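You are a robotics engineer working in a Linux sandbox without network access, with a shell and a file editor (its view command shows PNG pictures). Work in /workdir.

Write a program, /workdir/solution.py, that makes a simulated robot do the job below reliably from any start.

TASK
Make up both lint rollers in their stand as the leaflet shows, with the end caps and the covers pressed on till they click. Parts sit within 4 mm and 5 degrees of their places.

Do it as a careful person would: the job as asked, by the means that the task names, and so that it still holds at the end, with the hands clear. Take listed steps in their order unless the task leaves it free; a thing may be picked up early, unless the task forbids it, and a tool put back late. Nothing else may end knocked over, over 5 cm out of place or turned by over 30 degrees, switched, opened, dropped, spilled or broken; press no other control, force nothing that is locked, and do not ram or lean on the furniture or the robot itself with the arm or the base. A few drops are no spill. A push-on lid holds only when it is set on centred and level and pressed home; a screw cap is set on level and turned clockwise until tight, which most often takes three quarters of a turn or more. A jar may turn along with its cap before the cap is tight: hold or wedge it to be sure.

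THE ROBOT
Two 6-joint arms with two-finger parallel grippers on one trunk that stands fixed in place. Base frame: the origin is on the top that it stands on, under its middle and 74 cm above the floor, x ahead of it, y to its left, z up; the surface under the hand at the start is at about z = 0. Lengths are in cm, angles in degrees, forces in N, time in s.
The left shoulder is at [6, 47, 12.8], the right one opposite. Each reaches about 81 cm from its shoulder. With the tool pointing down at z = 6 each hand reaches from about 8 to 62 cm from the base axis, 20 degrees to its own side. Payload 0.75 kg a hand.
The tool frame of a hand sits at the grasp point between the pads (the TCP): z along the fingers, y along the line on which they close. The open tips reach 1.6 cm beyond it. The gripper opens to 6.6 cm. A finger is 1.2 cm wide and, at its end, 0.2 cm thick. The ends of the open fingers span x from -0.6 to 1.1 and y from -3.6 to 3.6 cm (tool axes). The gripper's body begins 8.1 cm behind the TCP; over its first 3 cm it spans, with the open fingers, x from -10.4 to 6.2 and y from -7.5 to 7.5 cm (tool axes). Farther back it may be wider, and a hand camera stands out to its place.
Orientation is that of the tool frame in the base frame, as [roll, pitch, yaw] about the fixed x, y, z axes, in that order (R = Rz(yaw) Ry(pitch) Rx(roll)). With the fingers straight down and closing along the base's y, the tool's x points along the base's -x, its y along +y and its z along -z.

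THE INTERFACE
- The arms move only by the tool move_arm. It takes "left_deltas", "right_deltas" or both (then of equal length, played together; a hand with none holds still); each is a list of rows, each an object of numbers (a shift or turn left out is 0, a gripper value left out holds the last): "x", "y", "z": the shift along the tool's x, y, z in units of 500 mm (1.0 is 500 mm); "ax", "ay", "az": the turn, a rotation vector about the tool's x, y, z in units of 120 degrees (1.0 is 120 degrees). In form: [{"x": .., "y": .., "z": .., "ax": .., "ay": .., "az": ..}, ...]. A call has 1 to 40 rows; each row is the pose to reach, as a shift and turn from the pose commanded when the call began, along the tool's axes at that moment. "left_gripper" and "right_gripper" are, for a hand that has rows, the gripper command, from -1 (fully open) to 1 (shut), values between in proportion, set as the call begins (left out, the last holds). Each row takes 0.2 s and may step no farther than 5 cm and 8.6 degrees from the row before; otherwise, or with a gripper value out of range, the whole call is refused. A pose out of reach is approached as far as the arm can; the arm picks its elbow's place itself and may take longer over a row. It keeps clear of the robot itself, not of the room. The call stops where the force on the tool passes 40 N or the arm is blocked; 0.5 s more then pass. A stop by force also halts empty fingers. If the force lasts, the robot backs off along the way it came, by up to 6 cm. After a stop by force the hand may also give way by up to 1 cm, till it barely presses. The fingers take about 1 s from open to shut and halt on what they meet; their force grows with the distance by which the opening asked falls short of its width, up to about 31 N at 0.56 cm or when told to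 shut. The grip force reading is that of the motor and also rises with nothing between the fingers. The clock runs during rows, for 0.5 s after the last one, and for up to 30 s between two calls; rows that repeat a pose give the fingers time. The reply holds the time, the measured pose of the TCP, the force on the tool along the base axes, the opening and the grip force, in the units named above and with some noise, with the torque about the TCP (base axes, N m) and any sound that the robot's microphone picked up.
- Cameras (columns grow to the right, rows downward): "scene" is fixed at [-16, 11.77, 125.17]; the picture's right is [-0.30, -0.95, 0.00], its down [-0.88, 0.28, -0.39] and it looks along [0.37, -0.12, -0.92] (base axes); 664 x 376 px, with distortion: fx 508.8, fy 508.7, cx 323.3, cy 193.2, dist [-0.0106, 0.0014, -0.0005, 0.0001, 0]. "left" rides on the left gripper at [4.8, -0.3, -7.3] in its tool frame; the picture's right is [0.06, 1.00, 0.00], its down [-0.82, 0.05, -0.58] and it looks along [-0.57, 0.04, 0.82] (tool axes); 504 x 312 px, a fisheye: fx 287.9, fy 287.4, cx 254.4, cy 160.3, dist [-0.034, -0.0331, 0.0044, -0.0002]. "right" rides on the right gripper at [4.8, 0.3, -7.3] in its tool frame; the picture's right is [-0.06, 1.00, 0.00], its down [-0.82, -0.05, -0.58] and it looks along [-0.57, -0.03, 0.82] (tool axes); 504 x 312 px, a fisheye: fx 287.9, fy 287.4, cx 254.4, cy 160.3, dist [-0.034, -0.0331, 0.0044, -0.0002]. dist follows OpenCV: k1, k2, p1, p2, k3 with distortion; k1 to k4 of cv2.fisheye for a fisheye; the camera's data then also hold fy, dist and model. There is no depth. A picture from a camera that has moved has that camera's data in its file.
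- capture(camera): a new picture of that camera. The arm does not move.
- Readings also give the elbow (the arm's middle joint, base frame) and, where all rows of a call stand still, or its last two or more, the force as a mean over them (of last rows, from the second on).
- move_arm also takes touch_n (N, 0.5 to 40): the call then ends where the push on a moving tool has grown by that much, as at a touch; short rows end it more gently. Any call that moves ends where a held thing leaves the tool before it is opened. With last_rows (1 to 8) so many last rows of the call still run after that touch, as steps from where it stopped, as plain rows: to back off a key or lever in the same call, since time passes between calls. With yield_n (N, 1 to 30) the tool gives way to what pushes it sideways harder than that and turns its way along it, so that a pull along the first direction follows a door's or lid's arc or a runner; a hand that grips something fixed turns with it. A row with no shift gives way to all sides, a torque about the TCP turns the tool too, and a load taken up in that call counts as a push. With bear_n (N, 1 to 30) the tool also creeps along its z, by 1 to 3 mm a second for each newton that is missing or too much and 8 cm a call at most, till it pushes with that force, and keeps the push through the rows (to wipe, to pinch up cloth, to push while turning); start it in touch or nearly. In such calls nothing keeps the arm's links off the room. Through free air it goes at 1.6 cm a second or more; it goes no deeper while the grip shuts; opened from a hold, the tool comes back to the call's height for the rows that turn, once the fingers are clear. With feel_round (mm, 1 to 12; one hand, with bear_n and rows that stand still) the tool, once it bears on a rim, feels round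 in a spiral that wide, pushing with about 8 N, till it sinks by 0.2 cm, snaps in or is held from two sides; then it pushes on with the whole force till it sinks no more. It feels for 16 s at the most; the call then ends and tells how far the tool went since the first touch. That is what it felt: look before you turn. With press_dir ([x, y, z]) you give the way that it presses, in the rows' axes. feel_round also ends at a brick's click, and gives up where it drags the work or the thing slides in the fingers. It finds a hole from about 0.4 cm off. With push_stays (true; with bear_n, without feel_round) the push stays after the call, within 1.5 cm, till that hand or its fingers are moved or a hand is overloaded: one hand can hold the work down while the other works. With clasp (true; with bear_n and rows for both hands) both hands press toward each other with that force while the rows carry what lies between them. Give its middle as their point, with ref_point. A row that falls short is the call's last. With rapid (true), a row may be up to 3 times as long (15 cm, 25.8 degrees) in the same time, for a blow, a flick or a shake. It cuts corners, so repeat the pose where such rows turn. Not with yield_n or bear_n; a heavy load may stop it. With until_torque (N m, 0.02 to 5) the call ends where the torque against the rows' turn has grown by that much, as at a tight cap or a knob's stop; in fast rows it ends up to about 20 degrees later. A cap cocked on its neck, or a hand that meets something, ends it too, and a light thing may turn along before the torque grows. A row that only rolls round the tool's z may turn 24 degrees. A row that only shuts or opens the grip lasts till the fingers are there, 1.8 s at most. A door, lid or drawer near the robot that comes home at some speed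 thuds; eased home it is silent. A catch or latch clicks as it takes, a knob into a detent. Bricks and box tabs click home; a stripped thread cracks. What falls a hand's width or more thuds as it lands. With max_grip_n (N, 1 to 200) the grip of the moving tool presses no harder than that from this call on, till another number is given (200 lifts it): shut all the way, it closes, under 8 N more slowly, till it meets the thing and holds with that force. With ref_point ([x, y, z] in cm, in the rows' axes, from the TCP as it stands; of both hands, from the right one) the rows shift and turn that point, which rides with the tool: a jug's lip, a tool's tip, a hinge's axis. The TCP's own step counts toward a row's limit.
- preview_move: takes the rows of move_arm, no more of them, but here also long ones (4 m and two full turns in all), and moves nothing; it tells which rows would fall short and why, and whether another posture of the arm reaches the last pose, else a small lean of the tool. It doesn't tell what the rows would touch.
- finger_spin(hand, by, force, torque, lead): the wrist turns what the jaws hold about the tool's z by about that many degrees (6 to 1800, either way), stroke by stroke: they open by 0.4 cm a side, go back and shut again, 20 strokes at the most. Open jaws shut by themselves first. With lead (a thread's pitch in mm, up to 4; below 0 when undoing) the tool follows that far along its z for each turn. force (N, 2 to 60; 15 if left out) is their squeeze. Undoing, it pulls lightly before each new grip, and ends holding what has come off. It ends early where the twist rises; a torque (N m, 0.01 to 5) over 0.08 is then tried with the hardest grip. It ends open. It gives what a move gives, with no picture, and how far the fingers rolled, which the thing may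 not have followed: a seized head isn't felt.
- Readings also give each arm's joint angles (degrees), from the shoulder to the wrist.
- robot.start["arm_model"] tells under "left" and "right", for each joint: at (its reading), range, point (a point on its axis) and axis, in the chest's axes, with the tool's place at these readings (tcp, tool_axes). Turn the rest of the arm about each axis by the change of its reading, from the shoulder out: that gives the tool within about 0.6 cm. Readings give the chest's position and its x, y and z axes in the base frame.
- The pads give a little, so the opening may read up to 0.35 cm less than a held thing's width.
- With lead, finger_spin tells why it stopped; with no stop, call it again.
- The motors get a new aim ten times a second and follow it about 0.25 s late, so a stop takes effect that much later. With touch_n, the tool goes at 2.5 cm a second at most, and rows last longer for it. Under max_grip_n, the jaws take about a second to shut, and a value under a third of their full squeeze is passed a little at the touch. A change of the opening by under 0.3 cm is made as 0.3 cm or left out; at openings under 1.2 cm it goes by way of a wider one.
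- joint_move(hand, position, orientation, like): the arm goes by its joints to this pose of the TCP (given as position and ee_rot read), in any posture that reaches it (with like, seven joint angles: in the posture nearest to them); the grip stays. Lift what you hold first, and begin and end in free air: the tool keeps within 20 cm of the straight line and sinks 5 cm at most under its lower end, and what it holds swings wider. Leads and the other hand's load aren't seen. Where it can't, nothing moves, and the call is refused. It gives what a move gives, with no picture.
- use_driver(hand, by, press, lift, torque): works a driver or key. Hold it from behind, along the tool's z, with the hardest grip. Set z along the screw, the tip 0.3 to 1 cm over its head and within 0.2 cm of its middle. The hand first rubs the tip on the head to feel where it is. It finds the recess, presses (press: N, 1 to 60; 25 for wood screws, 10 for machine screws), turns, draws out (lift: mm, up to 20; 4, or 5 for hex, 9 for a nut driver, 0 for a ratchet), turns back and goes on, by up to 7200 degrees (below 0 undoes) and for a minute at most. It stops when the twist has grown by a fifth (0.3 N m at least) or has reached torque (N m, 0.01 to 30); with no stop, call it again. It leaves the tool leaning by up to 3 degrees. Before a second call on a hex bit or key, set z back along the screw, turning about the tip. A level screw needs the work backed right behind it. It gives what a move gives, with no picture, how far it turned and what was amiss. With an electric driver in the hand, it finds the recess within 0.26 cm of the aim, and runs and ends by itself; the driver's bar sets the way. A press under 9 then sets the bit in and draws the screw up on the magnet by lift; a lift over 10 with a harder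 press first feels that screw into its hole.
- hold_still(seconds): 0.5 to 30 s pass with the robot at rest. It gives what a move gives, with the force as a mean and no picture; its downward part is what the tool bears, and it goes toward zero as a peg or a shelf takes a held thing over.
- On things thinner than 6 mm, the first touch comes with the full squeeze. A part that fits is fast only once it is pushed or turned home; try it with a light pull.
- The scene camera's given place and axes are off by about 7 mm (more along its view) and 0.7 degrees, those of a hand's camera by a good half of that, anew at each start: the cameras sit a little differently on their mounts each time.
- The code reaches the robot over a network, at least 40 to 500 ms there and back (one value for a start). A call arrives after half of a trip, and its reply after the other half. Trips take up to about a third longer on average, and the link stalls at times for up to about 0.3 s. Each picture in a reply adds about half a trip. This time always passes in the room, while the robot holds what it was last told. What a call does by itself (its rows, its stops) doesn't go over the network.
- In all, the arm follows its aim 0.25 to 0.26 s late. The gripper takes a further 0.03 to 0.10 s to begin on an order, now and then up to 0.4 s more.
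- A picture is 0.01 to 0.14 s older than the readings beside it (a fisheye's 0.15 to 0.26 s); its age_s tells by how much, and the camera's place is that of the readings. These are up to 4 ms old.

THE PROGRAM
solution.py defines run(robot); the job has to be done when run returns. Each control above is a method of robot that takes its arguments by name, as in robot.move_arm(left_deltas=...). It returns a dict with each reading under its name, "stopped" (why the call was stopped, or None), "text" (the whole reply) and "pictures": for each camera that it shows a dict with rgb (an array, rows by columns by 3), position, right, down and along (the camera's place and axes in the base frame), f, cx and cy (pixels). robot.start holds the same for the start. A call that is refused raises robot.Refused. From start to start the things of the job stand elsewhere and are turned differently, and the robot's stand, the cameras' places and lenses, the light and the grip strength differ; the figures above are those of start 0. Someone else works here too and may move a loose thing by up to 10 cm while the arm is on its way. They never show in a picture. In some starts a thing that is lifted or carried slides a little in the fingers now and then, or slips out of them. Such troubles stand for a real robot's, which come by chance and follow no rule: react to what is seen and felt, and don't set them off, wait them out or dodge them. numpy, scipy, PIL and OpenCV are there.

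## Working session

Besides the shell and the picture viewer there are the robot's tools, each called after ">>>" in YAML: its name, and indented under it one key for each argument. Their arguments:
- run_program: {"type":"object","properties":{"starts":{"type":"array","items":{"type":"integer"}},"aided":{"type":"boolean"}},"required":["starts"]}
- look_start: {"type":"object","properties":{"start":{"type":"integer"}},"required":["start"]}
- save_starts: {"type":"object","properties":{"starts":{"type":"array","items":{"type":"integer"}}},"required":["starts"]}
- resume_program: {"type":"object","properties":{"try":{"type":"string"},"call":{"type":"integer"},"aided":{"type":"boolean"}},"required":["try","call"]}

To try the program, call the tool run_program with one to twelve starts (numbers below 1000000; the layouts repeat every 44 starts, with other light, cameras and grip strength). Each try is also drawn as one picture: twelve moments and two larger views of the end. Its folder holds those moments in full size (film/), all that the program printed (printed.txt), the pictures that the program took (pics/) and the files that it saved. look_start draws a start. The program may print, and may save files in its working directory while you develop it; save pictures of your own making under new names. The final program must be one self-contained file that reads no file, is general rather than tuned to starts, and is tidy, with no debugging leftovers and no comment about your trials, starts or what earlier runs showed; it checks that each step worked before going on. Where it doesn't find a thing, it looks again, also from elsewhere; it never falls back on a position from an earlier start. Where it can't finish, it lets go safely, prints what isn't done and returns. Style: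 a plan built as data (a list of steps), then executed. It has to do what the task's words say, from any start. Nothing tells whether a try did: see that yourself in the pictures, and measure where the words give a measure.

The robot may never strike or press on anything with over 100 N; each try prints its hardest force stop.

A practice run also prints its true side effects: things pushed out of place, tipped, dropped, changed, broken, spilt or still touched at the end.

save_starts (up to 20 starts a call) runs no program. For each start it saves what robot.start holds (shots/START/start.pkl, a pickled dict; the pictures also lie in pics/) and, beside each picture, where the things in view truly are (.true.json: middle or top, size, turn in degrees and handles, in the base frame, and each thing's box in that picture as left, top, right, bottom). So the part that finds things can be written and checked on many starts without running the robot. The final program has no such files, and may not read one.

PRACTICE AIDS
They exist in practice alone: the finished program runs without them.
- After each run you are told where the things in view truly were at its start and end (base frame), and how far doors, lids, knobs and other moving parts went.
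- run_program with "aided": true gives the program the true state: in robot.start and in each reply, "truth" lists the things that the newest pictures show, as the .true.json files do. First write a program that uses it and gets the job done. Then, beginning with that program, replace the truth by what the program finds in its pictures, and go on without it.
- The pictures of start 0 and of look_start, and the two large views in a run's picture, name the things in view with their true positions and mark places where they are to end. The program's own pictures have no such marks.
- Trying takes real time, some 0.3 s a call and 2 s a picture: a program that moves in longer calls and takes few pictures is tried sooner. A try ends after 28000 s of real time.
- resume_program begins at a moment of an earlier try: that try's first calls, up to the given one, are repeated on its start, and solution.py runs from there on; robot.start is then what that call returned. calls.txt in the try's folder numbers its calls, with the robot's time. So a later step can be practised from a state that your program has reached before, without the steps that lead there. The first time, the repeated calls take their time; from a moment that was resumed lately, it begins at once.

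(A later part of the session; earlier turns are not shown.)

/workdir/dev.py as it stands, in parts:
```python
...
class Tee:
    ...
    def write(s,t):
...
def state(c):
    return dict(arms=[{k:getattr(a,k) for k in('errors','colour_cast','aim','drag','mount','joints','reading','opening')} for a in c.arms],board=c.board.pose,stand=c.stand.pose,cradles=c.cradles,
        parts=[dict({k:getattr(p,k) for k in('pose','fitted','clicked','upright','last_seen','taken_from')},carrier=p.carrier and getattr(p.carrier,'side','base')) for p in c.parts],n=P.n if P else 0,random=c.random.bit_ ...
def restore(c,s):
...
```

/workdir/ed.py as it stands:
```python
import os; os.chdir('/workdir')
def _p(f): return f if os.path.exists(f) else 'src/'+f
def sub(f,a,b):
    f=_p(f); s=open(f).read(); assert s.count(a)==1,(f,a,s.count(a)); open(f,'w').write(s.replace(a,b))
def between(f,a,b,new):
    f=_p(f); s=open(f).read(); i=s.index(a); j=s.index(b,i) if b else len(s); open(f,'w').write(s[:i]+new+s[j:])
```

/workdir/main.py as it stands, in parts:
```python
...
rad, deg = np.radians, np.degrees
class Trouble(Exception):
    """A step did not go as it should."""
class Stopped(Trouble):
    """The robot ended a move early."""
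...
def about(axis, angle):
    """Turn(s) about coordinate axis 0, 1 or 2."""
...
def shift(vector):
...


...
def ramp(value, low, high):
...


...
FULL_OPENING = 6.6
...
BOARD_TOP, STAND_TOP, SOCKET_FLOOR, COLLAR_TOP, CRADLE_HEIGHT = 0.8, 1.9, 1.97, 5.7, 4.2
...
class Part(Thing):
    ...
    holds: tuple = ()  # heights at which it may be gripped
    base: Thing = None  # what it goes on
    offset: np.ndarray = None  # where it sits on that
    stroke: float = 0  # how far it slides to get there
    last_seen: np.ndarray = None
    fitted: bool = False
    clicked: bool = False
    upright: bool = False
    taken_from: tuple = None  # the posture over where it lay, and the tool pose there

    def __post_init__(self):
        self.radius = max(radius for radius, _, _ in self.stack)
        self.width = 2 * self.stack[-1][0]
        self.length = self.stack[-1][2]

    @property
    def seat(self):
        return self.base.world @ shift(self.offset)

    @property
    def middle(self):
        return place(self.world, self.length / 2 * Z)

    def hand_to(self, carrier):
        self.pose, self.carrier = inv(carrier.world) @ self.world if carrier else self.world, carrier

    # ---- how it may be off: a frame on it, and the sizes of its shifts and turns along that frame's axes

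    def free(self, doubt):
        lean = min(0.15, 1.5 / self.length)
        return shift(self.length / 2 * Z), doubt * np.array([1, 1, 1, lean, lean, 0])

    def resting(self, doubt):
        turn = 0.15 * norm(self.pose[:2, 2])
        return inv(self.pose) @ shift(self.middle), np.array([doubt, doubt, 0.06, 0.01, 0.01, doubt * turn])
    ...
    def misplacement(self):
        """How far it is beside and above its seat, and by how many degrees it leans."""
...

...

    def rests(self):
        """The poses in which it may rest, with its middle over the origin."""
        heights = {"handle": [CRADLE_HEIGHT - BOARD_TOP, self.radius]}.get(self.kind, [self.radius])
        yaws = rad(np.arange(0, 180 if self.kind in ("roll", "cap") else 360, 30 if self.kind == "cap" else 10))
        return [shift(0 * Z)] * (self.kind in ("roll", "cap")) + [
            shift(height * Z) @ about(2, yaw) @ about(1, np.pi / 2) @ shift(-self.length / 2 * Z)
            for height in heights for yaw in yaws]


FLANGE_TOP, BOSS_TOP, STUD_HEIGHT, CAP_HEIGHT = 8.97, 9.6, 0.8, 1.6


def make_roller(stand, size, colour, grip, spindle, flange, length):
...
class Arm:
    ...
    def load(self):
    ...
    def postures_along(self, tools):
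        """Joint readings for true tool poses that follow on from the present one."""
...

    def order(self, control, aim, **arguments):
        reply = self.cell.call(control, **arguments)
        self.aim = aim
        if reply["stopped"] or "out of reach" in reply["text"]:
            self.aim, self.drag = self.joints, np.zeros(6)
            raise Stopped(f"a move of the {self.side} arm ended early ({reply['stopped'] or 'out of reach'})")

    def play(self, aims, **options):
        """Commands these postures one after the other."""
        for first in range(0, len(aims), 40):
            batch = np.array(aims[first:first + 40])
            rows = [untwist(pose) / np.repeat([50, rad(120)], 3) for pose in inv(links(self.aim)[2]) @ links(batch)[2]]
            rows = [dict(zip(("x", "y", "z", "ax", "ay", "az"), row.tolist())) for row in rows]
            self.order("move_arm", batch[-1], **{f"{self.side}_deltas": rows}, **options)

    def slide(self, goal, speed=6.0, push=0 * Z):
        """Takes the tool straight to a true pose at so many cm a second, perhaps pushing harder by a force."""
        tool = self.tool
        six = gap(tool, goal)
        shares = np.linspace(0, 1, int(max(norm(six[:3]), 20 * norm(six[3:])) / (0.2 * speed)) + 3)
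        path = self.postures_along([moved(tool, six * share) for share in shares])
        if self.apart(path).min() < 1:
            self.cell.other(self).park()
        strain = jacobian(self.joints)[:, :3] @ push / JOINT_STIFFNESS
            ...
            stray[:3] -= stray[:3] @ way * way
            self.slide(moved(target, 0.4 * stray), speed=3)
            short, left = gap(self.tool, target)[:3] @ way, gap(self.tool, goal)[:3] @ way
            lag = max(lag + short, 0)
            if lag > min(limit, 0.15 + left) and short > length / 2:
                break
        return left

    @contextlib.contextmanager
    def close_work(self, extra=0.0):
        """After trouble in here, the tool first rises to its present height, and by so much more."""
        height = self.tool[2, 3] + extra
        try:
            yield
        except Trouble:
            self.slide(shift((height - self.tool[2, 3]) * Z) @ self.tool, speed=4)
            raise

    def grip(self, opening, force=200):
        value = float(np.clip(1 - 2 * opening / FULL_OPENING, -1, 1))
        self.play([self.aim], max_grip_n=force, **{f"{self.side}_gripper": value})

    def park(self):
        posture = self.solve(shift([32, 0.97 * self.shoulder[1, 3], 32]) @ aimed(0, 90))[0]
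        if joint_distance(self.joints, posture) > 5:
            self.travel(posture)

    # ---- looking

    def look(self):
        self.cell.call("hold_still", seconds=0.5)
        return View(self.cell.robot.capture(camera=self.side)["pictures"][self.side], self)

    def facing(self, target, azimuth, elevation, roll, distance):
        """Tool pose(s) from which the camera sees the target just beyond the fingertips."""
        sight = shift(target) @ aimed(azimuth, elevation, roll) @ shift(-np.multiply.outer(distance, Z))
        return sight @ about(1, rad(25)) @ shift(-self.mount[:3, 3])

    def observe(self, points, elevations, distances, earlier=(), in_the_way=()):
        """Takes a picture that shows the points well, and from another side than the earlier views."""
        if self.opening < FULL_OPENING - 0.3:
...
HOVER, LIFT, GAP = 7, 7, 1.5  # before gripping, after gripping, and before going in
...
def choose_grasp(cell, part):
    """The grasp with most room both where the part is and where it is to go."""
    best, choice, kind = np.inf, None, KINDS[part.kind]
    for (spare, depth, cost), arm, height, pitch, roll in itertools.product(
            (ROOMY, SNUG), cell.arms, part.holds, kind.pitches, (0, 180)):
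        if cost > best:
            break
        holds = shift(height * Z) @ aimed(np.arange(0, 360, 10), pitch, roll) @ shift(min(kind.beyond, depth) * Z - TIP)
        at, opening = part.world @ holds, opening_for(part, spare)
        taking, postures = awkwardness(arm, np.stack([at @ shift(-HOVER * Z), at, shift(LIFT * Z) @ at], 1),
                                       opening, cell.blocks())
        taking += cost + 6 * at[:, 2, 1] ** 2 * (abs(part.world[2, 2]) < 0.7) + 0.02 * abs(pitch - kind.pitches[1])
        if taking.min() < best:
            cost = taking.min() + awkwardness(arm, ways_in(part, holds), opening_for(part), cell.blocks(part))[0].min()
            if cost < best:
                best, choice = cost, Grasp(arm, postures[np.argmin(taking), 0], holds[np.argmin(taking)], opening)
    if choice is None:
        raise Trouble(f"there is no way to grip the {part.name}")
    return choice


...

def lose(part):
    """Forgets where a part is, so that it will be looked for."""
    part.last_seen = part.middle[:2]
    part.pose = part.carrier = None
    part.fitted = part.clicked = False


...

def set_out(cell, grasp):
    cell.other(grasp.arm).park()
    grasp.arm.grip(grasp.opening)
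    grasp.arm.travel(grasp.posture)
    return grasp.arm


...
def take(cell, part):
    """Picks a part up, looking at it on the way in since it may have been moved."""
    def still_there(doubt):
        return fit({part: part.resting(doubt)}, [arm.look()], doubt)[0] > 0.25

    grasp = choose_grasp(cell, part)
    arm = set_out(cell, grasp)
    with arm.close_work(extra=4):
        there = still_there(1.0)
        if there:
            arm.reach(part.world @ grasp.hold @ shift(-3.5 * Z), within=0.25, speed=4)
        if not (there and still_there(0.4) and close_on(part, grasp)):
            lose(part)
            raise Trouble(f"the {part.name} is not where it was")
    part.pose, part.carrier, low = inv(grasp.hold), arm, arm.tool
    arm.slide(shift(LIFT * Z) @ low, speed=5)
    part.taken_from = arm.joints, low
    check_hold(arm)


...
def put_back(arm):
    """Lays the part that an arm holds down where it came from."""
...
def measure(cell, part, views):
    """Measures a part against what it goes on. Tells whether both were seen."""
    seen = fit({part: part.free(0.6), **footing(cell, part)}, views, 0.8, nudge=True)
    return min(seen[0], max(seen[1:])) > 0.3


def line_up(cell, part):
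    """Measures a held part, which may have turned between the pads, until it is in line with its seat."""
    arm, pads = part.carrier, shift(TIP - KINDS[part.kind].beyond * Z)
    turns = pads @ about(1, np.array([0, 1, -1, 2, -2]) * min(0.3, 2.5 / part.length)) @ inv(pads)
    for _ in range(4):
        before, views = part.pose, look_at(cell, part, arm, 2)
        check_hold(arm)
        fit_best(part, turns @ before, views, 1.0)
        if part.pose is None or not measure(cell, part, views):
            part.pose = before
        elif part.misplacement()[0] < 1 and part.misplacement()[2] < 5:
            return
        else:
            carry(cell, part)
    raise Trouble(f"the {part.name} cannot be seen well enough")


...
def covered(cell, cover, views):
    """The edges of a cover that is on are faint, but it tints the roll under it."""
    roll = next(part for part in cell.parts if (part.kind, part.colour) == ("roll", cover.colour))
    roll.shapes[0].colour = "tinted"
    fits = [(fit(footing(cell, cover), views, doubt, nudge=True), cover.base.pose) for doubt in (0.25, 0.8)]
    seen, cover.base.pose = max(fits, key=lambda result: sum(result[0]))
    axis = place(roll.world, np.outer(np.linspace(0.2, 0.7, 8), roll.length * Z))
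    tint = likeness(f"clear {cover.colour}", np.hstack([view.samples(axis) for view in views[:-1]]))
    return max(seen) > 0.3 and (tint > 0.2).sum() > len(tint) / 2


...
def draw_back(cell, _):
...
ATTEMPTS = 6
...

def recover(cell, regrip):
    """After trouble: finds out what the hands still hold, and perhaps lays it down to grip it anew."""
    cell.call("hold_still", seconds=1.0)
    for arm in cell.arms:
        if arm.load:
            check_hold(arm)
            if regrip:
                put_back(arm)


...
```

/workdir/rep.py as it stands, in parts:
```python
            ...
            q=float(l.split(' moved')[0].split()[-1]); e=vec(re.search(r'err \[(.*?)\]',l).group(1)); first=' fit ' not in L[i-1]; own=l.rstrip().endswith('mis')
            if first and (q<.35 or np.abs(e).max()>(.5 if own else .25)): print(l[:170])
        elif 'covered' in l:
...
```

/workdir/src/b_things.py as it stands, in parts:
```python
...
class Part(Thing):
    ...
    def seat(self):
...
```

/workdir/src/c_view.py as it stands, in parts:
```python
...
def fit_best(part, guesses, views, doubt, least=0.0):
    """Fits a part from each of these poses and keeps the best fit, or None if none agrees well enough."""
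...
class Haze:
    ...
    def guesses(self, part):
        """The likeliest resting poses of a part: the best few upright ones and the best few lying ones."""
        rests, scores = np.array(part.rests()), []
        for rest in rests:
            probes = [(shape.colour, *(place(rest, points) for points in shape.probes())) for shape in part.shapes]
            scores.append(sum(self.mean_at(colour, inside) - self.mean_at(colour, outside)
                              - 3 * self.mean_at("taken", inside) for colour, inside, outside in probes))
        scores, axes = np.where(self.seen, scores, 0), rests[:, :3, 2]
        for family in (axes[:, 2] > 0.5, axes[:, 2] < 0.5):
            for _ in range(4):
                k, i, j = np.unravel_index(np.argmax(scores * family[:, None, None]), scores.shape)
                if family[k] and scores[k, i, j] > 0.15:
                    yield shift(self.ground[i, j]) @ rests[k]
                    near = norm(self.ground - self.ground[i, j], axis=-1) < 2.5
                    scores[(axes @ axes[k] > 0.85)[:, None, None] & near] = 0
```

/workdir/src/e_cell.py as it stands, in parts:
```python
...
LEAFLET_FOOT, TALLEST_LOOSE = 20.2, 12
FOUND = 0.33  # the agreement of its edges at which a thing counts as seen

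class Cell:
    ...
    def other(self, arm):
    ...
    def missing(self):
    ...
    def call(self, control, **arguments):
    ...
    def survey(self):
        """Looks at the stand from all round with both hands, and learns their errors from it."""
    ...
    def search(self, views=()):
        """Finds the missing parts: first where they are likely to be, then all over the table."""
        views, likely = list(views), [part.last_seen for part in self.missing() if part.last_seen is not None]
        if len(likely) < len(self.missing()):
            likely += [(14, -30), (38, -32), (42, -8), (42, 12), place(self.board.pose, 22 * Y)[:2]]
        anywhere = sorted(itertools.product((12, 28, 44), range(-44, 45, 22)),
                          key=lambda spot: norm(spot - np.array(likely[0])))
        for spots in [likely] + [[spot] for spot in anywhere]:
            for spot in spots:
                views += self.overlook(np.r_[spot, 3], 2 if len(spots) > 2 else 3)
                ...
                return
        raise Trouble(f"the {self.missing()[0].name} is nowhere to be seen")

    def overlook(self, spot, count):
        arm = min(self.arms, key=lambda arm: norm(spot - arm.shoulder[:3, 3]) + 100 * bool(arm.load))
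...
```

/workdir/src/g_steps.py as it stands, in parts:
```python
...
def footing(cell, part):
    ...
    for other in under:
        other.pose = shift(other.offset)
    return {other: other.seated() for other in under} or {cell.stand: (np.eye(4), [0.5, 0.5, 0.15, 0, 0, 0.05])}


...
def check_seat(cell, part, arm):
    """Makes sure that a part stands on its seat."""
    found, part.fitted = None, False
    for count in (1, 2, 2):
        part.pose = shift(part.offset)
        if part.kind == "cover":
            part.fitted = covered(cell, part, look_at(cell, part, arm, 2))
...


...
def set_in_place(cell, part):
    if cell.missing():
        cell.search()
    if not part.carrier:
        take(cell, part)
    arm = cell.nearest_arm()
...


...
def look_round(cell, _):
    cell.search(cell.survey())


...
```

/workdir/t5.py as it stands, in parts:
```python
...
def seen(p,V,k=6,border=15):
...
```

```bash
cd /workdir && sleep 100; cat my/o1.txt
```

```text
covered 50 [0.41 0.42 0.42 0.44 0.44 0.45] median 0.59
measure cap 54 [0.42 0.46 0.49 0.49 0.51 0.51] median 0.60
measure cover 19 [0.4  0.4  0.41 0.42 0.42 0.43] median 0.45
measure handle 36 [0.48 0.52 0.52 0.53 0.53 0.54] median 0.60
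measure roll 34 [0.5  0.53 0.53 0.58 0.58 0.59] median 0.71
own cap 32 [0.33 0.43 0.43 0.48 0.49 0.5 ] median 0.65
own cap shifted 20 [-0.12 -0.1  -0.1  -0.08 -0.06 -0.05] median -0.04
own cover 18 [0.34 0.34 0.37 0.39 0.41 0.41] median 0.44
own cover bad 2 [0.   0.09] median 0.05
own cover shifted 22 [-0.39 -0.35 -0.32 -0.24 -0.24 -0.2 ] median -0.09
own handle 36 [0.53 0.54 0.6  0.6  0.6  0.63] median 0.68
own handle shifted 30 [-0.54 -0.44 -0.2  -0.18 -0.17 -0.16] median -0.13
own roll 43 [0.46 0.46 0.54 0.54 0.56 0.58] median 0.67
own roll shifted 34 [-0.43 -0.42 -0.39 -0.38 -0.38 -0.33] median -0.13
under cap 54 [0.34 0.35 0.4  0.42 0.45 0.48] median 0.62
under cover 19 [0.54 0.54 0.56 0.61 0.62 0.63] median 0.65
under handle 36 [0.64 0.65 0.66 0.66 0.68 0.68] median 0.76
under roll 34 [0.42 0.44 0.48 0.49 0.49 0.51] median 0.58
register [0.72 0.72 0.73 0.78]
register [0.69 0.74 0.77 0.79]
register [0.74 0.77 0.77 0.79]
register [0.67 0.73 0.74 0.8 ]
register [0.72 0.75 0.75 0.83]
register [0.68 0.68 0.68 0.79]
register [0.64 0.67 0.71 0.79]
register [0.67 0.73 0.73 0.79]
```

```bash
cd /workdir && python3 - <<'EOF'
from ed import *
sub('e_cell.py','FOUND = 0.33 ','FOUND = 0.35 ')
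# --- losing a part
sub('b_things.py','''    taken_from: tuple = None  # the posture over where it lay, and the tool pose there
''','''    taken_from: tuple = None  # the posture over where it lay, and the tool pose there
    tried: tuple = ()  # the directions from which it has been reached for
''')
sub('b_things.py','''    # ---- how it may be off:''','''    def lose(self):
        """Forgets where it is, so that it will be looked for."""
        self.last_seen = self.middle[:2]
        self.pose = self.carrier = None
        self.fitted = self.clicked = False

    # ---- how it may be off:''')
between('b_things.py','    def rests(self):','\n\nFLANGE_TOP','''    def rests(self):
        """The poses in which it may rest, with its middle over the origin."""
        standing, lying = [shift(0 * Z)], [(self.radius, 90)]
        if self.kind == "cover":
            standing.append(shift(self.length * Z) @ about(0, np.pi))
        elif self.kind == "handle":
            standing, lying = [], [(CRADLE_HEIGHT - BOARD_TOP, 90), (self.radius - 0.2, 97), (self.radius + 0.2, 80)]
        yaws = rad(np.arange(0, 180 if self.kind in ("roll", "cap") else 360, 30 if self.kind == "cap" else 10))
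        return standing + [shift(height * Z) @ about(2, yaw) @ about(1, rad(tilt)) @ shift(-self.length / 2 * Z)
                           for height, tilt in lying for yaw in yaws]
''')
sub('c_view.py','for family in (axes[:, 2] > 0.5, axes[:, 2] < 0.5):','for family in (abs(axes[:, 2]) > 0.5, abs(axes[:, 2]) < 0.5):')
between('d_arm.py','    def order(self','    def play(','''    def order(self, control, aim, **arguments):
        reply = self.cell.call(control, **arguments)
        self.aim, cause = aim, reply["stopped"] or ("out of reach" if "out of reach" in reply["text"] else None)
        if cause:
            self.cell.call("hold_still", seconds=1.0)
            self.aim, self.drag = self.joints, np.zeros(6)
        for arm in self.cell.arms:
            arm.check_hold()
        if cause:
            raise Stopped(f"a move of the {self.side} arm ended early ({cause})")

    def check_hold(self):
        """If the fingers have lost their part, it has either slid down to its seat or has to be looked for."""
        part = self.load
        if part and self.opening < part.width - 0.75:
            if part.misplacement()[0] < 1:
                part.pose, part.carrier = shift(part.offset), part.base
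            else:
                part.lose()
            self.grip(FULL_OPENING)
            raise Stopped(f"the {part.name} has left the fingers")

''')
between('g_steps.py','def lose(part):','def set_out','')
s=open('src/g_steps.py').read()
import re
s=re.sub(r' *check_hold\(arm\)\n','',s); s=s.replace('lose(part)','part.lose()')
open('src/g_steps.py','w').write(s)
sub('g_steps.py','doubt)[0] > 0.25','doubt)[0] > 0.22')
sub('g_steps.py','max(seen[1:])) > 0.3','max(seen[1:])) > 0.25')
sub('g_steps.py','return max(seen) > 0.3 and','return max(seen) > 0.25 and')
sub('g_steps.py','''    grasp = choose_grasp(cell, part)
    arm = set_out(cell, grasp)
    with''','''    grasp = choose_grasp(cell, part)
    part.tried += ((part.world @ grasp.hold)[:3, 2],)
    arm = set_out(cell, grasp)
    with''')
sub('g_steps.py','''    part.pose, part.carrier, low = inv(grasp.hold), arm, arm.tool
    arm.slide(shift(LIFT * Z) @ low, speed=5)
    part.taken_from = arm.joints, low
''','''    part.pose, part.carrier = inv(grasp.hold), arm
    above = shift(LIFT * Z) @ arm.tool
    part.taken_from = arm.postures_along([above])[0], arm.tool
    arm.slide(above, speed=5)
''')
sub('g_steps.py','''    turns = pads @ about(1, np.array([0, 1, -1, 2, -2]) * min(0.3, 2.5 / part.length)) @ inv(pads)
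''','''    turns = pads @ about(1, np.array([0, 1, -1, 2, -2]) * min(0.3, 2.5 / part.length)) @ inv(pads)
    slides = shift(np.outer([1, -1], min(1.8, part.length / 3) * Z))
''')
sub('g_steps.py','fit_best(part, turns @ before, views, 1.0)','fit_best(part, [*(turns @ before), *(before @ slides)], views, 1.0)')
sub('g_steps.py','which may have turned between the pads','which may have turned or slid between the pads')
sub('f_grasp.py','''        if taking.min() < best:''','''        taking += sum(ramp(at[:, :3, 2] @ direction, 0.7, 1) for direction in part.tried)
        if taking.min() < best:''')
between('h_plan.py','def recover(','@contextlib','')
between('h_plan.py','@contextlib','def run','''@contextlib.contextmanager
def attempt(cell, text):
    try:
        yield
    except (Trouble, cell.robot.Refused) as trouble:
        print(f"Could not {text}: {trouble}.")


def execute(cell, plan):
    """Works at the first step that is not done, until all are or one has failed too often."""
    while (step := next((step for step in plan if not step.done), None)) and step.attempts < ATTEMPTS:
        step.attempts += 1
        with attempt(cell, step.text):
            step.action(cell, step.part)
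            step.finished = True
        for arm in cell.arms:
            if arm.load and step.attempts % 2 == 0:
                with attempt(cell, f"lay the {arm.load.name} down for a new grip"):
                    put_back(arm)
    if step:
        with attempt(cell, "clear the hands"):
            draw_back(cell, None)


''')
sub('dev.py',"'last_seen','taken_from')","'last_seen','taken_from','tried')")
EOF
sh build.sh; sed -n '/^def set_out/,/^def held_over/p' main.py; python3 -c "import dev"; cat solution.py; python3 t10.py 22 4 | cut -c1-200
```

```text
def set_out(cell, grasp):
    cell.other(grasp.arm).park()
    grasp.arm.grip(grasp.opening)
    grasp.arm.travel(grasp.posture)
    return grasp.arm


def close_on(part, grasp):
    """Brings the fingers round a part and shuts them. Tells whether they have it."""
    arm, goal = grasp.arm, part.world @ grasp.hold
    if arm.creep(goal, goal[:3, 2], 0.9) > 0.45:
        return False
    arm.reach(goal, within=0.12, height=0.15, speed=4)
    arm.grip(0, KINDS[part.kind].squeeze)
    if abs(arm.opening - part.width + 0.1) > 0.6:
        arm.grip(grasp.opening)
        return False
    return True


def take(cell, part):
    """Picks a part up, looking at it on the way in since it may have been moved."""
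    def still_there(doubt):
        return fit({part: part.resting(doubt)}, [arm.look()], doubt)[0] > 0.22

    grasp = choose_grasp(cell, part)
    part.tried += ((part.world @ grasp.hold)[:3, 2],)
    arm = set_out(cell, grasp)
    with arm.close_work(extra=4):
        there = still_there(1.0)
        if there:
            arm.reach(part.world @ grasp.hold @ shift(-3.5 * Z), within=0.25, speed=4)
        if not (there and still_there(0.4) and close_on(part, grasp)):
            part.lose()
            raise Trouble(f"the {part.name} is not where it was")
    part.pose, part.carrier = inv(grasp.hold), arm
    above = shift(LIFT * Z) @ arm.tool
    part.taken_from = arm.postures_along([above])[0], arm.tool
    arm.slide(above, speed=5)


def let_go(arm, part):
    """Opens the fingers and draws them back."""
    arm.grip(opening_for(part))
    arm.slide(arm.tool @ shift(-HOVER * Z), speed=5)


def put_back(arm):
    """Lays the part that an arm holds down where it came from."""
    part = arm.load
    arm.cell.other(arm).park()
    arm.travel(part.taken_from[0])
    arm.creep(part.taken_from[1], -Z, 0.5)
    part.lose()
    let_go(arm, part)


def held_over_seat(part, height):
import sys; sys.path.insert(0,'/workdir')
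import dev
def run(robot): dev.whole(robot)
```

```bash
cd /workdir && python3 - <<'EOF'
from ed import *
sub('b_things.py','''        self.fitted = self.clicked = False
''','''        self.fitted = False

    def assume_seated(self):
        self.pose, self.carrier = shift(self.offset), self.base
''')
sub('d_arm.py','part.pose, part.carrier = shift(part.offset), part.base','part.assume_seated()')
sub('g_steps.py','''    part.pose, part.carrier = inv(grasp.hold), arm
''','''    part.pose, part.carrier, part.clicked = inv(grasp.hold), arm, False
''')
sub('g_steps.py','''        part.pose = shift(part.offset)
        if part.kind''','''        part.assume_seated()
        if part.kind''')
sub('g_steps.py','''        other.pose = shift(other.offset)
''','''        other.assume_seated()
''')
sub('g_steps.py','''    if cell.missing():
        cell.search()
    if not part.carrier:
''','''    if part.pose is None and not cell.search():
        part.assume_seated()
    if not part.carrier:
''')
sub('g_steps.py','''    cell.search(cell.survey())
''','''    if not cell.search(cell.survey()):
        raise Trouble(f"the {cell.missing()[0].name} is nowhere to be seen")
''')
sub('e_cell.py','''                return
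        raise Trouble(f"the {self.missing()[0].name} is nowhere to be seen")
''','''                return True
        return False
''')
sub('e_cell.py','then all over the table."""','then all over the table. Tells whether it did."""')
sub('g_steps.py','"""Makes sure that a part stands on its seat."""','"""Makes sure that a part stands on its seat."""')
EOF
sh build.sh; python3 -c "import dev"
```

```text
(no output)
```

>>> run_program:
  starts: [66,44,47,49,50,51,52,53,54,55,57,58]
  aided: true

```text
start 66: the program ran to its end; ended at 1068 s after 752 calls; force stops 0; side effects: none; picture: runs/021_start66/film.png
truly, at the start (base frame, cm): large roller handle middle [32.3, 20.9, 4.2], turned -90.0 degrees; large sticky roll middle [9.5, -20.4, 2.1], turned -91.0 degrees; small roller handle middle [31.3, 10.9, 4.2], turned -90.0 degrees; small sticky roll middle [21.6, -39.2, 4.8], turned -85.0 degrees; large end cap middle [45.4, 8.7, 1.6], turned 72.0 degrees; large roller cover middle [46.6, -15.9, 3.4], turned -161.0 degrees; small end cap middle [40.8, 1.9, 1.6], turned -179.0 degrees; small roller cover middle [31.1, -39.1, 2.9], turned -112.0 degrees; lint roller stand middle [29.5, -6.0, 3.3], turned -90.0 degrees; lint roller board middle [32.5, -6.0, 2.2], turned -90.0 degrees; lint roller leaflet middle [62.0, -6.0, 13.3], turned -90.0 degrees
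truly, at the end (base frame, cm): large roller handle middle [30.1, -1.2, 12.3], turned -118.0 degrees; large sticky roll middle [30.1, -1.2, 16.6], turned -75.0 degrees; small roller handle middle [30.1, -10.8, 11.3], turned -126.0 degrees; small sticky roll middle [30.1, -10.8, 15.6], turned 1.0 degrees; large end cap middle [30.1, -1.2, 22.5], turned 141.0 degrees; large roller cover middle [30.1, -1.2, 17.4], turned -172.0 degrees; small end cap middle [30.1, -10.8, 20.5], turned -151.0 degrees; small roller cover middle [30.1, -10.8, 16.4], turned -137.0 degrees
Could not set the small cap in its place: the small cap is not where it was.
LEFT t=1068 [] RETRIES [('set the small cap in its place', 2)]

start 44: the program ran to its end; ended at 1017 s after 762 calls; force stops 0; side effects: none; picture: runs/021_start44/film.png
truly, at the start (base frame, cm): large roller handle middle [32.3, 25.9, 4.2], turned -90.0 degrees; large sticky roll middle [41.8, -28.0, 5.8], turned -64.0 degrees; small roller handle middle [31.3, 15.9, 4.2], turned -90.0 degrees; small sticky roll middle [11.7, -26.4, 4.0], turned 137.0 degrees; large end cap middle [47.6, 14.2, 1.6], turned -178.0 degrees; large roller cover middle [46.2, -20.2, 3.4], turned -165.0 degrees; small end cap middle [30.5, -15.1, 1.6], turned 9.0 degrees; small roller cover middle [34.1, -25.6, 2.9], turned 168.0 degrees; lint roller stand middle [29.5, -1.0, 3.3], turned -90.0 degrees; lint roller board middle [32.5, -1.0, 2.2], turned -90.0 degrees; lint roller leaflet middle [62.0, -1.0, 13.3], turned -90.0 degrees
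truly, at the end (base frame, cm): large roller handle middle [30.1, 3.8, 12.3], turned -118.0 degrees; large sticky roll middle [30.1, 3.7, 16.6], turned 19.0 degrees; small roller handle middle [30.1, -5.8, 11.3], turned 135.0 degrees; small sticky roll middle [30.0, -5.8, 15.6], turned 160.0 degrees; large end cap middle [30.1, 3.8, 22.5], turned 50.0 degrees; large roller cover middle [30.1, 3.8, 17.4], turned -138.0 degrees; small end cap middle [30.1, -5.8, 20.5], turned -121.0 degrees; small roller cover middle [30.1, -5.8, 16.4], turned -168.0 degrees
LEFT t=1017 [] RETRIES []

start 47: the program ran to its end; ended at 948 s after 745 calls; force stops 0; side effects: none; picture: runs/021_start47/film.png
truly, at the start (base frame, cm): large roller handle middle [32.3, 26.0, 4.2], turned -90.0 degrees; large sticky roll middle [19.0, 6.9, 5.8], turned 103.0 degrees; small roller handle middle [31.3, 15.9, 4.2], turned -90.0 degrees; small sticky roll middle [8.4, -29.3, 4.0], turned -29.0 degrees; large end cap middle [38.4, -10.0, 1.6], turned 56.0 degrees; large roller cover middle [45.8, 4.0, 3.4], turned -45.0 degrees; small end cap middle [46.4, 11.4, 1.6], turned 41.0 degrees; small roller cover middle [42.1, -24.8, 2.9], turned 151.0 degrees; lint roller stand middle [29.5, -1.0, 3.3], turned -90.0 degrees; lint roller board middle [32.5, -1.0, 2.2], turned -90.0 degrees; lint roller leaflet middle [62.0, -1.0, 13.3], turned -90.0 degrees
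truly, at the end (base frame, cm): large roller handle middle [30.1, 3.8, 12.3], turned 143.0 degrees; large sticky roll middle [30.2, 3.9, 16.6], turned 124.0 degrees; small roller handle middle [30.1, -5.8, 11.3], turned -112.0 degrees; small sticky roll middle [30.2, -5.8, 15.6], turned 175.0 degrees; large end cap middle [30.1, 3.8, 22.5], turned -48.0 degrees; large roller cover middle [30.1, 3.8, 17.4], turned -167.0 degrees; small end cap middle [30.1, -5.8, 20.5], turned 111.0 degrees; small roller cover middle [30.1, -5.8, 16.4], turned -151.0 degrees
LEFT t=948 [] RETRIES []

start 49: the program ran to its end; ended at 1058 s after 777 calls; force stops 0; side effects: none; picture: runs/021_start49/film.png
truly, at the start (base frame, cm): large roller handle middle [32.3, 26.0, 4.2], turned -90.0 degrees; large sticky roll middle [28.6, -20.2, 5.8], turned -108.0 degrees; small roller handle middle [31.3, 15.9, 4.2], turned -90.0 degrees; small sticky roll middle [23.5, -29.5, 4.8], turned 14.0 degrees; large end cap middle [44.6, 8.1, 1.6], turned 132.0 degrees; large roller cover middle [43.8, -15.2, 3.4], turned 176.0 degrees; small end cap middle [38.9, -8.8, 1.6], turned -86.0 degrees; small roller cover middle [18.8, -9.3, 2.9], turned 101.0 degrees; lint roller stand middle [29.5, -1.0, 3.3], turned -90.0 degrees; lint roller board middle [32.5, -1.0, 2.2], turned -90.0 degrees; lint roller leaflet middle [62.2, -0.9, 13.3], turned -90.0 degrees
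truly, at the end (base frame, cm): large roller handle middle [30.1, 3.8, 12.3], turned -116.0 degrees; large sticky roll middle [30.1, 3.8, 16.6], turned -68.0 degrees; small roller handle middle [30.1, -5.8, 11.3], turned -113.0 degrees; small sticky roll middle [30.2, -5.8, 15.6], turned 89.0 degrees; large end cap middle [30.1, 3.8, 22.5], turned -153.0 degrees; large roller cover middle [30.1, 3.8, 17.4], turned 111.0 degrees; small end cap middle [30.1, -5.8, 20.5], turned -129.0 degrees; small roller cover middle [30.1, -5.8, 16.4], turned -149.0 degrees
LEFT t=1057 [] RETRIES []

start 50: the program ran to its end; ended at 989 s after 776 calls; force stops 0; side effects: none; picture: runs/021_start50/film.png
truly, at the start (base frame, cm): large roller handle middle [32.3, 25.9, 4.2], turned -90.0 degrees; large sticky roll middle [29.2, -27.5, 5.8], turned -179.0 degrees; small roller handle middle [31.3, 15.9, 4.2], turned -90.0 degrees; small sticky roll middle [17.9, -25.6, 4.8], turned 157.0 degrees; large end cap middle [48.0, -11.3, 1.6], turned -23.0 degrees; large roller cover middle [47.1, -21.1, 3.4], turned -45.0 degrees; small end cap middle [47.9, 0.3, 1.6], turned 135.0 degrees; small roller cover middle [40.2, -30.0, 2.9], turned -165.0 degrees; lint roller stand middle [29.5, -1.0, 3.3], turned -90.0 degrees; lint roller board middle [32.5, -1.0, 2.2], turned -90.0 degrees; lint roller leaflet middle [62.0, -1.0, 13.3], turned -90.0 degrees
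truly, at the end (base frame, cm): large roller handle middle [30.1, 3.8, 12.3], turned -118.0 degrees; large sticky roll middle [30.2, 3.8, 16.6], turned 91.0 degrees; small roller handle middle [30.1, -5.8, 11.3], turned -118.0 degrees; small sticky roll middle [30.1, -5.8, 15.6], turned 18.0 degrees; large end cap middle [30.1, 3.8, 22.5], turned 67.0 degrees; large roller cover middle [30.1, 3.8, 17.4], turned -138.0 degrees; small end cap middle [30.2, -5.8, 20.5], turned 84.0 degrees; small roller cover middle [30.2, -5.8, 16.4], turned 148.0 degrees
Could not set the small cover in its place: the small cover is not where it was.
LEFT t=989 [] RETRIES [('set the small cover in its place', 2)]

start 51: the program ran to its end; ended at 1150 s after 841 calls; force stops 0; side effects: none; picture: runs/021_start51/film.png
truly, at the start (base frame, cm): large roller handle middle [32.3, 30.9, 4.2], turned -90.0 degrees; large sticky roll middle [20.3, -10.2, 5.8], turned -117.0 degrees; small roller handle middle [31.3, 20.9, 4.2], turned -90.0 degrees; small sticky roll middle [14.3, -20.0, 4.0], turned 88.0 degrees; large end cap middle [38.5, 10.6, 1.6], turned -100.0 degrees; large roller cover middle [33.3, -13.0, 3.4], turned 21.0 degrees; small end cap middle [45.6, 7.4, 1.6], turned 46.0 degrees; small roller cover middle [44.8, -21.5, 2.9], turned 156.0 degrees; lint roller board middle [32.5, 4.0, 2.2], turned -90.0 degrees; lint roller stand middle [29.5, 4.0, 3.3], turned -90.0 degrees; lint roller leaflet middle [62.0, 4.0, 13.3], turned -90.0 degrees
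truly, at the end (base frame, cm): large roller handle middle [30.1, 8.8, 12.3], turned 142.0 degrees; large sticky roll middle [30.1, 8.8, 16.6], turned -77.0 degrees; small roller handle middle [30.1, -0.8, 11.3], turned -117.0 degrees; small sticky roll middle [30.2, -0.8, 15.6], turned 88.0 degrees; large end cap middle [30.1, 8.8, 22.5], turned 0.0 degrees; large roller cover middle [30.1, 8.8, 17.4], turned 144.0 degrees; small end cap middle [30.1, -0.8, 20.5], turned 86.0 degrees; small roller cover middle [30.1, -0.8, 16.4], turned -142.0 degrees
Could not set the large cover in its place: the large cover is not where it was.
Could not set the large cover in its place: the large cover is not where it was.
Could not set the large cover in its place: the large cover is not where it was.
Could not set the large cover in its place: the large cover is not where it was.
LEFT t=1150 [] RETRIES [('set the large cover in its place', 5)]

start 52: the program ran to its end; ended at 999 s after 760 calls; force stops 0; side effects: none; picture: runs/021_start52/film.png
truly, at the start (base frame, cm): large roller handle middle [32.3, 21.0, 4.2], turned -90.0 degrees; large sticky roll middle [34.9, -33.8, 5.8], turned 120.0 degrees; small roller handle middle [31.3, 10.9, 4.2], turned -90.0 degrees; small sticky roll middle [24.6, -33.8, 4.8], turned -134.0 degrees; large end cap middle [48.2, -14.6, 1.6], turned 84.0 degrees; large roller cover middle [33.5, -24.6, 3.4], turned -119.0 degrees; small end cap middle [43.1, -20.8, 1.6], turned -114.0 degrees; small roller cover middle [47.1, -28.3, 2.9], turned -173.0 degrees; lint roller stand middle [29.5, -6.0, 3.3], turned -90.0 degrees; lint roller board middle [32.5, -6.0, 2.2], turned -90.0 degrees; lint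 roller leaflet middle [62.0, -6.0, 13.3], turned -90.0 degrees
truly, at the end (base frame, cm): large roller handle middle [30.1, -1.2, 12.3], turned -117.0 degrees; large sticky roll middle [30.1, -1.1, 16.6], turned 60.0 degrees; small roller handle middle [30.1, -10.8, 11.3], turned -125.0 degrees; small sticky roll middle [30.1, -10.8, 15.6], turned -134.0 degrees; large end cap middle [30.1, -1.2, 22.5], turned -166.0 degrees; large roller cover middle [30.1, -1.2, 17.4], turned 143.0 degrees; small end cap middle [30.1, -10.8, 20.5], turned -45.0 degrees; small roller cover middle [30.1, -10.8, 16.4], turned -148.0 degrees
LEFT t=999 [] RETRIES []

start 53: the program ran to its end; ended at 1136 s after 727 calls; force stops 0; side effects: none; picture: runs/021_start53/film.png
truly, at the start (base frame, cm): large roller handle middle [27.3, 25.9, 4.2], turned -90.0 degrees; large sticky roll middle [21.4, -17.5, 5.8], turned 104.0 degrees; small roller handle middle [26.3, 15.9, 4.2], turned -90.0 degrees; small sticky roll middle [18.6, -31.5, 4.8], turned 97.0 degrees; large end cap middle [41.9, 19.4, 1.6], turned -127.0 degrees; large roller cover middle [28.5, -17.1, 3.4], turned -113.0 degrees; small end cap middle [34.3, -14.2, 1.6], turned 0.0 degrees; small roller cover middle [14.9, -7.8, 2.9], turned 158.0 degrees; lint roller stand middle [24.5, -1.0, 3.3], turned -90.0 degrees; lint roller board middle [27.5, -1.0, 2.2], turned -90.0 degrees; lint roller leaflet middle [57.0, -1.0, 13.3], turned -90.0 degrees
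truly, at the end (base frame, cm): large roller handle middle [25.1, 3.8, 12.3], turned 133.0 degrees; large sticky roll middle [25.0, 3.8, 16.6], turned 134.0 degrees; small roller handle middle [25.1, -5.8, 11.3], turned 125.0 degrees; small sticky roll middle [25.2, -5.8, 15.6], turned 166.0 degrees; large end cap middle [25.1, 3.8, 22.5], turned -168.0 degrees; large roller cover middle [25.1, 3.8, 17.4], turned -42.0 degrees; small end cap middle [25.1, -5.8, 20.5], turned -22.0 degrees; small roller cover middle [25.1, -5.8, 16.4], turned -85.0 degrees
LEFT t=1136 [] RETRIES []

start 54: the program ran to its end; ended at 1026 s after 833 calls; force stops 0; side effects: none; picture: runs/021_start54/film.png
truly, at the start (base frame, cm): large roller handle middle [32.3, 31.0, 4.2], turned -90.0 degrees; large sticky roll middle [43.9, -24.6, 5.8], turned -161.0 degrees; small roller handle middle [31.3, 20.9, 4.2], turned -90.0 degrees; small sticky roll middle [22.5, -29.3, 4.8], turned 65.0 degrees; large end cap middle [42.5, 12.7, 1.6], turned 41.0 degrees; large roller cover middle [40.2, -6.1, 3.4], turned -152.0 degrees; small end cap middle [39.8, 5.6, 1.6], turned 150.0 degrees; small roller cover middle [32.5, -21.6, 2.9], turned 176.0 degrees; lint roller stand middle [29.5, 4.0, 3.3], turned -90.0 degrees; lint roller board middle [32.5, 4.0, 2.2], turned -90.0 degrees; lint roller leaflet middle [62.1, 4.4, 13.3], turned -89.0 degrees
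truly, at the end (base frame, cm): large roller handle middle [30.1, 8.8, 12.3], turned 142.0 degrees; large sticky roll middle [30.0, 8.8, 16.6], turned 178.0 degrees; small roller handle middle [30.1, -0.8, 11.3], turned -116.0 degrees; small sticky roll middle [30.1, -0.8, 15.6], turned 135.0 degrees; large end cap middle [30.1, 8.8, 22.5], turned -130.0 degrees; large roller cover middle [30.1, 8.8, 17.4], turned -136.0 degrees; small end cap middle [30.1, -0.8, 20.5], turned -110.0 degrees; small roller cover middle [30.1, -0.8, 16.4], turned -98.0 degrees
Could not set the small cap in its place: the small cap is not where it was.
Could not set the large cover in its place: the large cover is not where it was.
LEFT t=1026 [] RETRIES [('set the small cap in its place', 2), ('set the large cover in its place', 2)]

start 55: the program ran to its end; ended at 1004 s after 794 calls; force stops 0; side effects: none; picture: runs/021_start55/film.png
truly, at the start (base frame, cm): large roller handle middle [32.3, 25.9, 4.2], turned -90.0 degrees; large sticky roll middle [36.6, -45.0, 2.0], turned 3.0 degrees; small roller handle middle [31.3, 15.9, 4.2], turned -90.0 degrees; small sticky roll middle [18.7, -26.9, 4.8], turned -116.0 degrees; large end cap middle [32.8, -21.9, 1.6], turned 51.0 degrees; large roller cover middle [42.1, -18.5, 3.4], turned 50.0 degrees; small end cap middle [44.5, 1.4, 1.6], turned 108.0 degrees; small roller cover middle [18.4, -10.8, 2.9], turned 170.0 degrees; lint roller stand middle [29.5, -1.0, 3.3], turned -90.0 degrees; lint roller board middle [32.5, -1.0, 2.2], turned -90.0 degrees; lint roller leaflet middle [62.0, -1.0, 13.3], turned -90.0 degrees
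truly, at the end (base frame, cm): large roller handle middle [30.1, 3.8, 12.3], turned 143.0 degrees; large sticky roll middle [30.1, 3.8, 16.6], turned -104.0 degrees; small roller handle middle [30.1, -5.8, 11.3], turned -127.0 degrees; small sticky roll middle [30.1, -5.8, 15.6], turned -118.0 degrees; large end cap middle [30.1, 3.8, 22.5], turned 141.0 degrees; large roller cover middle [30.1, 3.8, 17.4], turned 131.0 degrees; small end cap middle [30.1, -5.8, 20.5], turned 128.0 degrees; small roller cover middle [30.1, -5.8, 16.4], turned -149.0 degrees
Could not set the large cover in its place: the large cover is not where it was.
Could not set the large cover in its place: the large cover is not where it was.
LEFT t=1004 [] RETRIES [('set the large cover in its place', 3)]

start 57: the program ran to its end; ended at 1246 s after 862 calls; force stops 0; side effects: none; picture: runs/021_start57/film.png
truly, at the start (base frame, cm): large roller handle middle [32.3, 35.9, 4.2], turned -90.0 degrees; large sticky roll middle [29.7, -18.1, 5.8], turned -168.0 degrees; small roller handle middle [31.3, 25.9, 4.2], turned -90.0 degrees; small sticky roll middle [17.7, -20.4, 4.8], turned 83.0 degrees; large end cap middle [39.5, 6.7, 1.6], turned -17.0 degrees; large roller cover middle [42.4, -4.3, 3.4], turned 72.0 degrees; small end cap middle [45.7, 21.4, 1.6], turned 57.0 degrees; small roller cover middle [40.4, -26.1, 2.9], turned -80.0 degrees; lint roller stand middle [29.5, 9.0, 3.3], turned -90.0 degrees; lint roller board middle [32.5, 9.0, 2.2], turned -90.0 degrees
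truly, at the end (base frame, cm): large roller handle middle [30.1, 13.8, 12.3], turned -86.0 degrees; large sticky roll middle [30.1, 13.9, 16.6], turned -148.0 degrees; small roller handle middle [30.1, 4.3, 11.3], turned -99.0 degrees; small sticky roll middle [30.1, 4.3, 15.6], turned 132.0 degrees; large end cap middle [30.1, 13.8, 22.5], turned 88.0 degrees; large roller cover middle [30.1, 13.8, 17.4], turned 10.0 degrees; small end cap middle [30.1, 4.3, 20.5], turned -164.0 degrees; small roller cover middle [30.1, 4.3, 16.4], turned -130.0 degrees
Could not set the small cap in its place: the small cap is not where it was.
Could not set the large cover in its place: the large cover is not where it was.
LEFT t=1246 [] RETRIES [('set the small cap in its place', 2), ('set the large cover in its place', 2)]

start 58: the program ran to its end; ended at 1007 s after 751 calls; force stops 0; side effects: none; picture: runs/021_start58/film.png
truly, at the start (base frame, cm): large roller handle middle [32.3, 26.0, 4.2], turned -90.0 degrees; large sticky roll middle [17.4, -22.0, 5.8], turned 58.0 degrees; small roller handle middle [31.3, 15.9, 4.2], turned -90.0 degrees; small sticky roll middle [17.7, -32.7, 4.8], turned 28.0 degrees; large end cap middle [48.4, 2.1, 1.6], turned 77.0 degrees; large roller cover middle [43.1, -14.6, 3.4], turned 24.0 degrees; small end cap middle [34.0, -20.7, 1.6], turned -167.0 degrees; small roller cover middle [42.8, -35.1, 2.9], turned 162.0 degrees; lint roller stand middle [29.5, -1.0, 3.3], turned -90.0 degrees; lint roller board middle [32.5, -1.0, 2.2], turned -90.0 degrees; lint roller leaflet middle [62.0, -1.0, 13.3], turned -90.0 degrees
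truly, at the end (base frame, cm): large roller handle middle [30.1, 3.8, 12.3], turned -118.0 degrees; large sticky roll middle [30.1, 3.9, 16.6], turned 88.0 degrees; small roller handle middle [30.1, -5.8, 11.3], turned -114.0 degrees; small sticky roll middle [30.2, -5.8, 15.6], turned 89.0 degrees; large end cap middle [30.1, 3.8, 22.5], turned 88.0 degrees; large roller cover middle [30.1, 3.8, 17.4], turned -171.0 degrees; small end cap middle [30.1, -5.8, 20.5], turned -147.0 degrees; small roller cover middle [30.1, -5.8, 16.4], turned -171.0 degrees
Could not set the small handle in its place: a move of the right arm ended early (out of reach).
LEFT t=1007 [] RETRIES [('set the small handle in its place', 2)]
```

```bash
cd /workdir; sed -i 's/q<.35 or/q<.3 or/' rep.py; python3 rep.py '021*' | grep -v "found no way there" | cut -c1-220
```

```text
## runs/021_start44
  #563 inhand large cover shift [-0.85  0.12 -0.17] turn [-0.    2.8   0.52]
   clicks 18 19 35 12
## runs/021_start47
   clicks 20 31 13 21
## runs/021_start49
  #476 inhand small cap shift [ 0.9   0.   -0.41] turn [ 1.46 -9.22  0.6 ]
  #547 fit large cover 0.28 moved 1.45 cm 1.5 deg true [42.9, -15.8, 3.4] tilt 90 (#547) err [-0.08 -0.57 -0.02] mis 
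  #550 fit large cover 0.23 moved 0.12 cm 0.4 deg true [42.9, -15.8, 3.4] tilt 90 (#550) err [-0.13 -0.46  0.02] mis 
   clicks 26 23 29 12
## runs/021_start50
  #630 fit small cover 0.16 moved 1.01 cm 14.7 deg true [39.3, -28.3, 2.9] tilt 90 (#630) err [ 0.44 -1.   -0.06] mis 
Could not set the small cover in its place: the small cover is not where it was.
   clicks 26 24 28 26
## runs/021_start51
  #512 fit large cover 0.06 moved 0.48 cm 3.8 deg true [32.0, -9.0, 3.4] tilt 90 (#512) err [ 1.3  -4.55 -0.03] mis 
Could not set the large cover in its place: the large cover is not where it was.
  #539 fit large cover 0.09 moved 0.25 cm 0.9 deg true [32.0, -9.0, 3.4] tilt 90 (#539) err [0.12 0.31 0.16] mis 
  #557 fit large cover 0.11 moved 0.23 cm 1.1 deg true [32.0, -9.0, 3.4] tilt 90 (#557) err [0.1  0.27 0.17] mis 
  #574 fit large cover 0.08 moved 0.27 cm 1.0 deg true [32.0, -9.0, 3.4] tilt 90 (#574) err [ 0.32  0.2  -0.04] mis 
   clicks 17 7 20 19
## runs/021_start52
   clicks 13 21 21 18
## runs/021_start53
  #364 inhand large cap shift [-0.17 -0.    0.11] turn [ 3.44 -5.09  0.92]
  #453 inhand small cap shift [ 0.05  0.03 -0.08] turn [-0.43 -5.88  0.3 ]
   clicks 19 15 28 11
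## runs/021_start54
Could not set the small cap in its place: the small cap is not where it was.
  #486 inhand small cap shift [ 0.1  -0.01  0.14] turn [1.63 6.12 1.14]
  #554 fit large cover 0.14 moved 1.56 cm 6.3 deg true [42.4, -9.7, 3.4] tilt 90 (#554) err [-1.86  2.04 -0.02] mis 
Could not set the large cover in its place: the large cover is not where it was.
  #784 covered True tint 1.00 of 16 top off [0.04 0.42] true [30.1, 8.8, 17.4] tilt 0 (#784) err [0.03 0.23 0.05]
   clicks 20 27 25 28
## runs/021_start55
  #515 fit large cover 0.04 moved 1.10 cm 0.6 deg true [44.5, -21.2, 3.4] tilt 90 (#515) err [-3.47  3.18 -0.01] mis 
Could not set the large cover in its place: the large cover is not where it was.
  #536 fit large cover 0.11 moved 0.04 cm 0.7 deg true [44.5, -21.2, 3.4] tilt 90 (#536) err [-0.05 -0.06  0.03] mis 
   clicks 25 15 27 24
## runs/021_start57
     small roll MISSING
     small roll MISSING
     small roll MISSING
  #499 fit small cap 0.00 moved 0.00 cm 0.0 deg true [42.3, 25.7, 1.6] tilt 0 (#499) err [ 3.32 -4.2  -0.02] mis 
Could not set the small cap in its place: the small cap is not where it was.
  #545 inhand small cap shift [ 0.18 -0.03  0.17] turn [-3.9  10.7   1.05]
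  #609 fit large cover 0.06 moved 0.55 cm 0.8 deg true [38.5, -2.5, 3.4] tilt 90 (#609) err [ 4.36 -1.97  0.02] mis 
Could not set the large cover in its place: the large cover is not where it was.
  #826 covered True tint 1.00 of 16 top off [-0.07  0.28] true [30.1, 4.3, 16.4] tilt 0 (#826) err [-0.06  0.11  0.09]
   clicks 23 27 13 19
## runs/021_start58
 #203 move_arm TEXT ["right hand out of reach, approached as far as the arm can: row 23 (row 23: the arm would meet the robot's body; short by 0.4 cm and 1.0 degrees)"]
Could not set the small handle in its place: a move of the right arm ended early (out of reach).
  #523 fit large cover 0.28 moved 0.14 cm 0.7 deg true [43.5, -16.1, 3.4] tilt 90 (#523) err [ 0.16 -0.02 -0.04] mis 
   clicks 10 25 18 12
## runs/021_start66
  #323 inhand small roll shift [1.63 0.04 0.89] turn [-0.59 -1.01  1.03]
  #432 fit small cap 0.00 moved 0.00 cm 0.0 deg true [39.5, -3.4, 1.6] tilt 0 (#432) err [1.35 5.34 0.01] mis 
Could not set the small cap in its place: the small cap is not where it was.
   clicks 14 22 26 19
```

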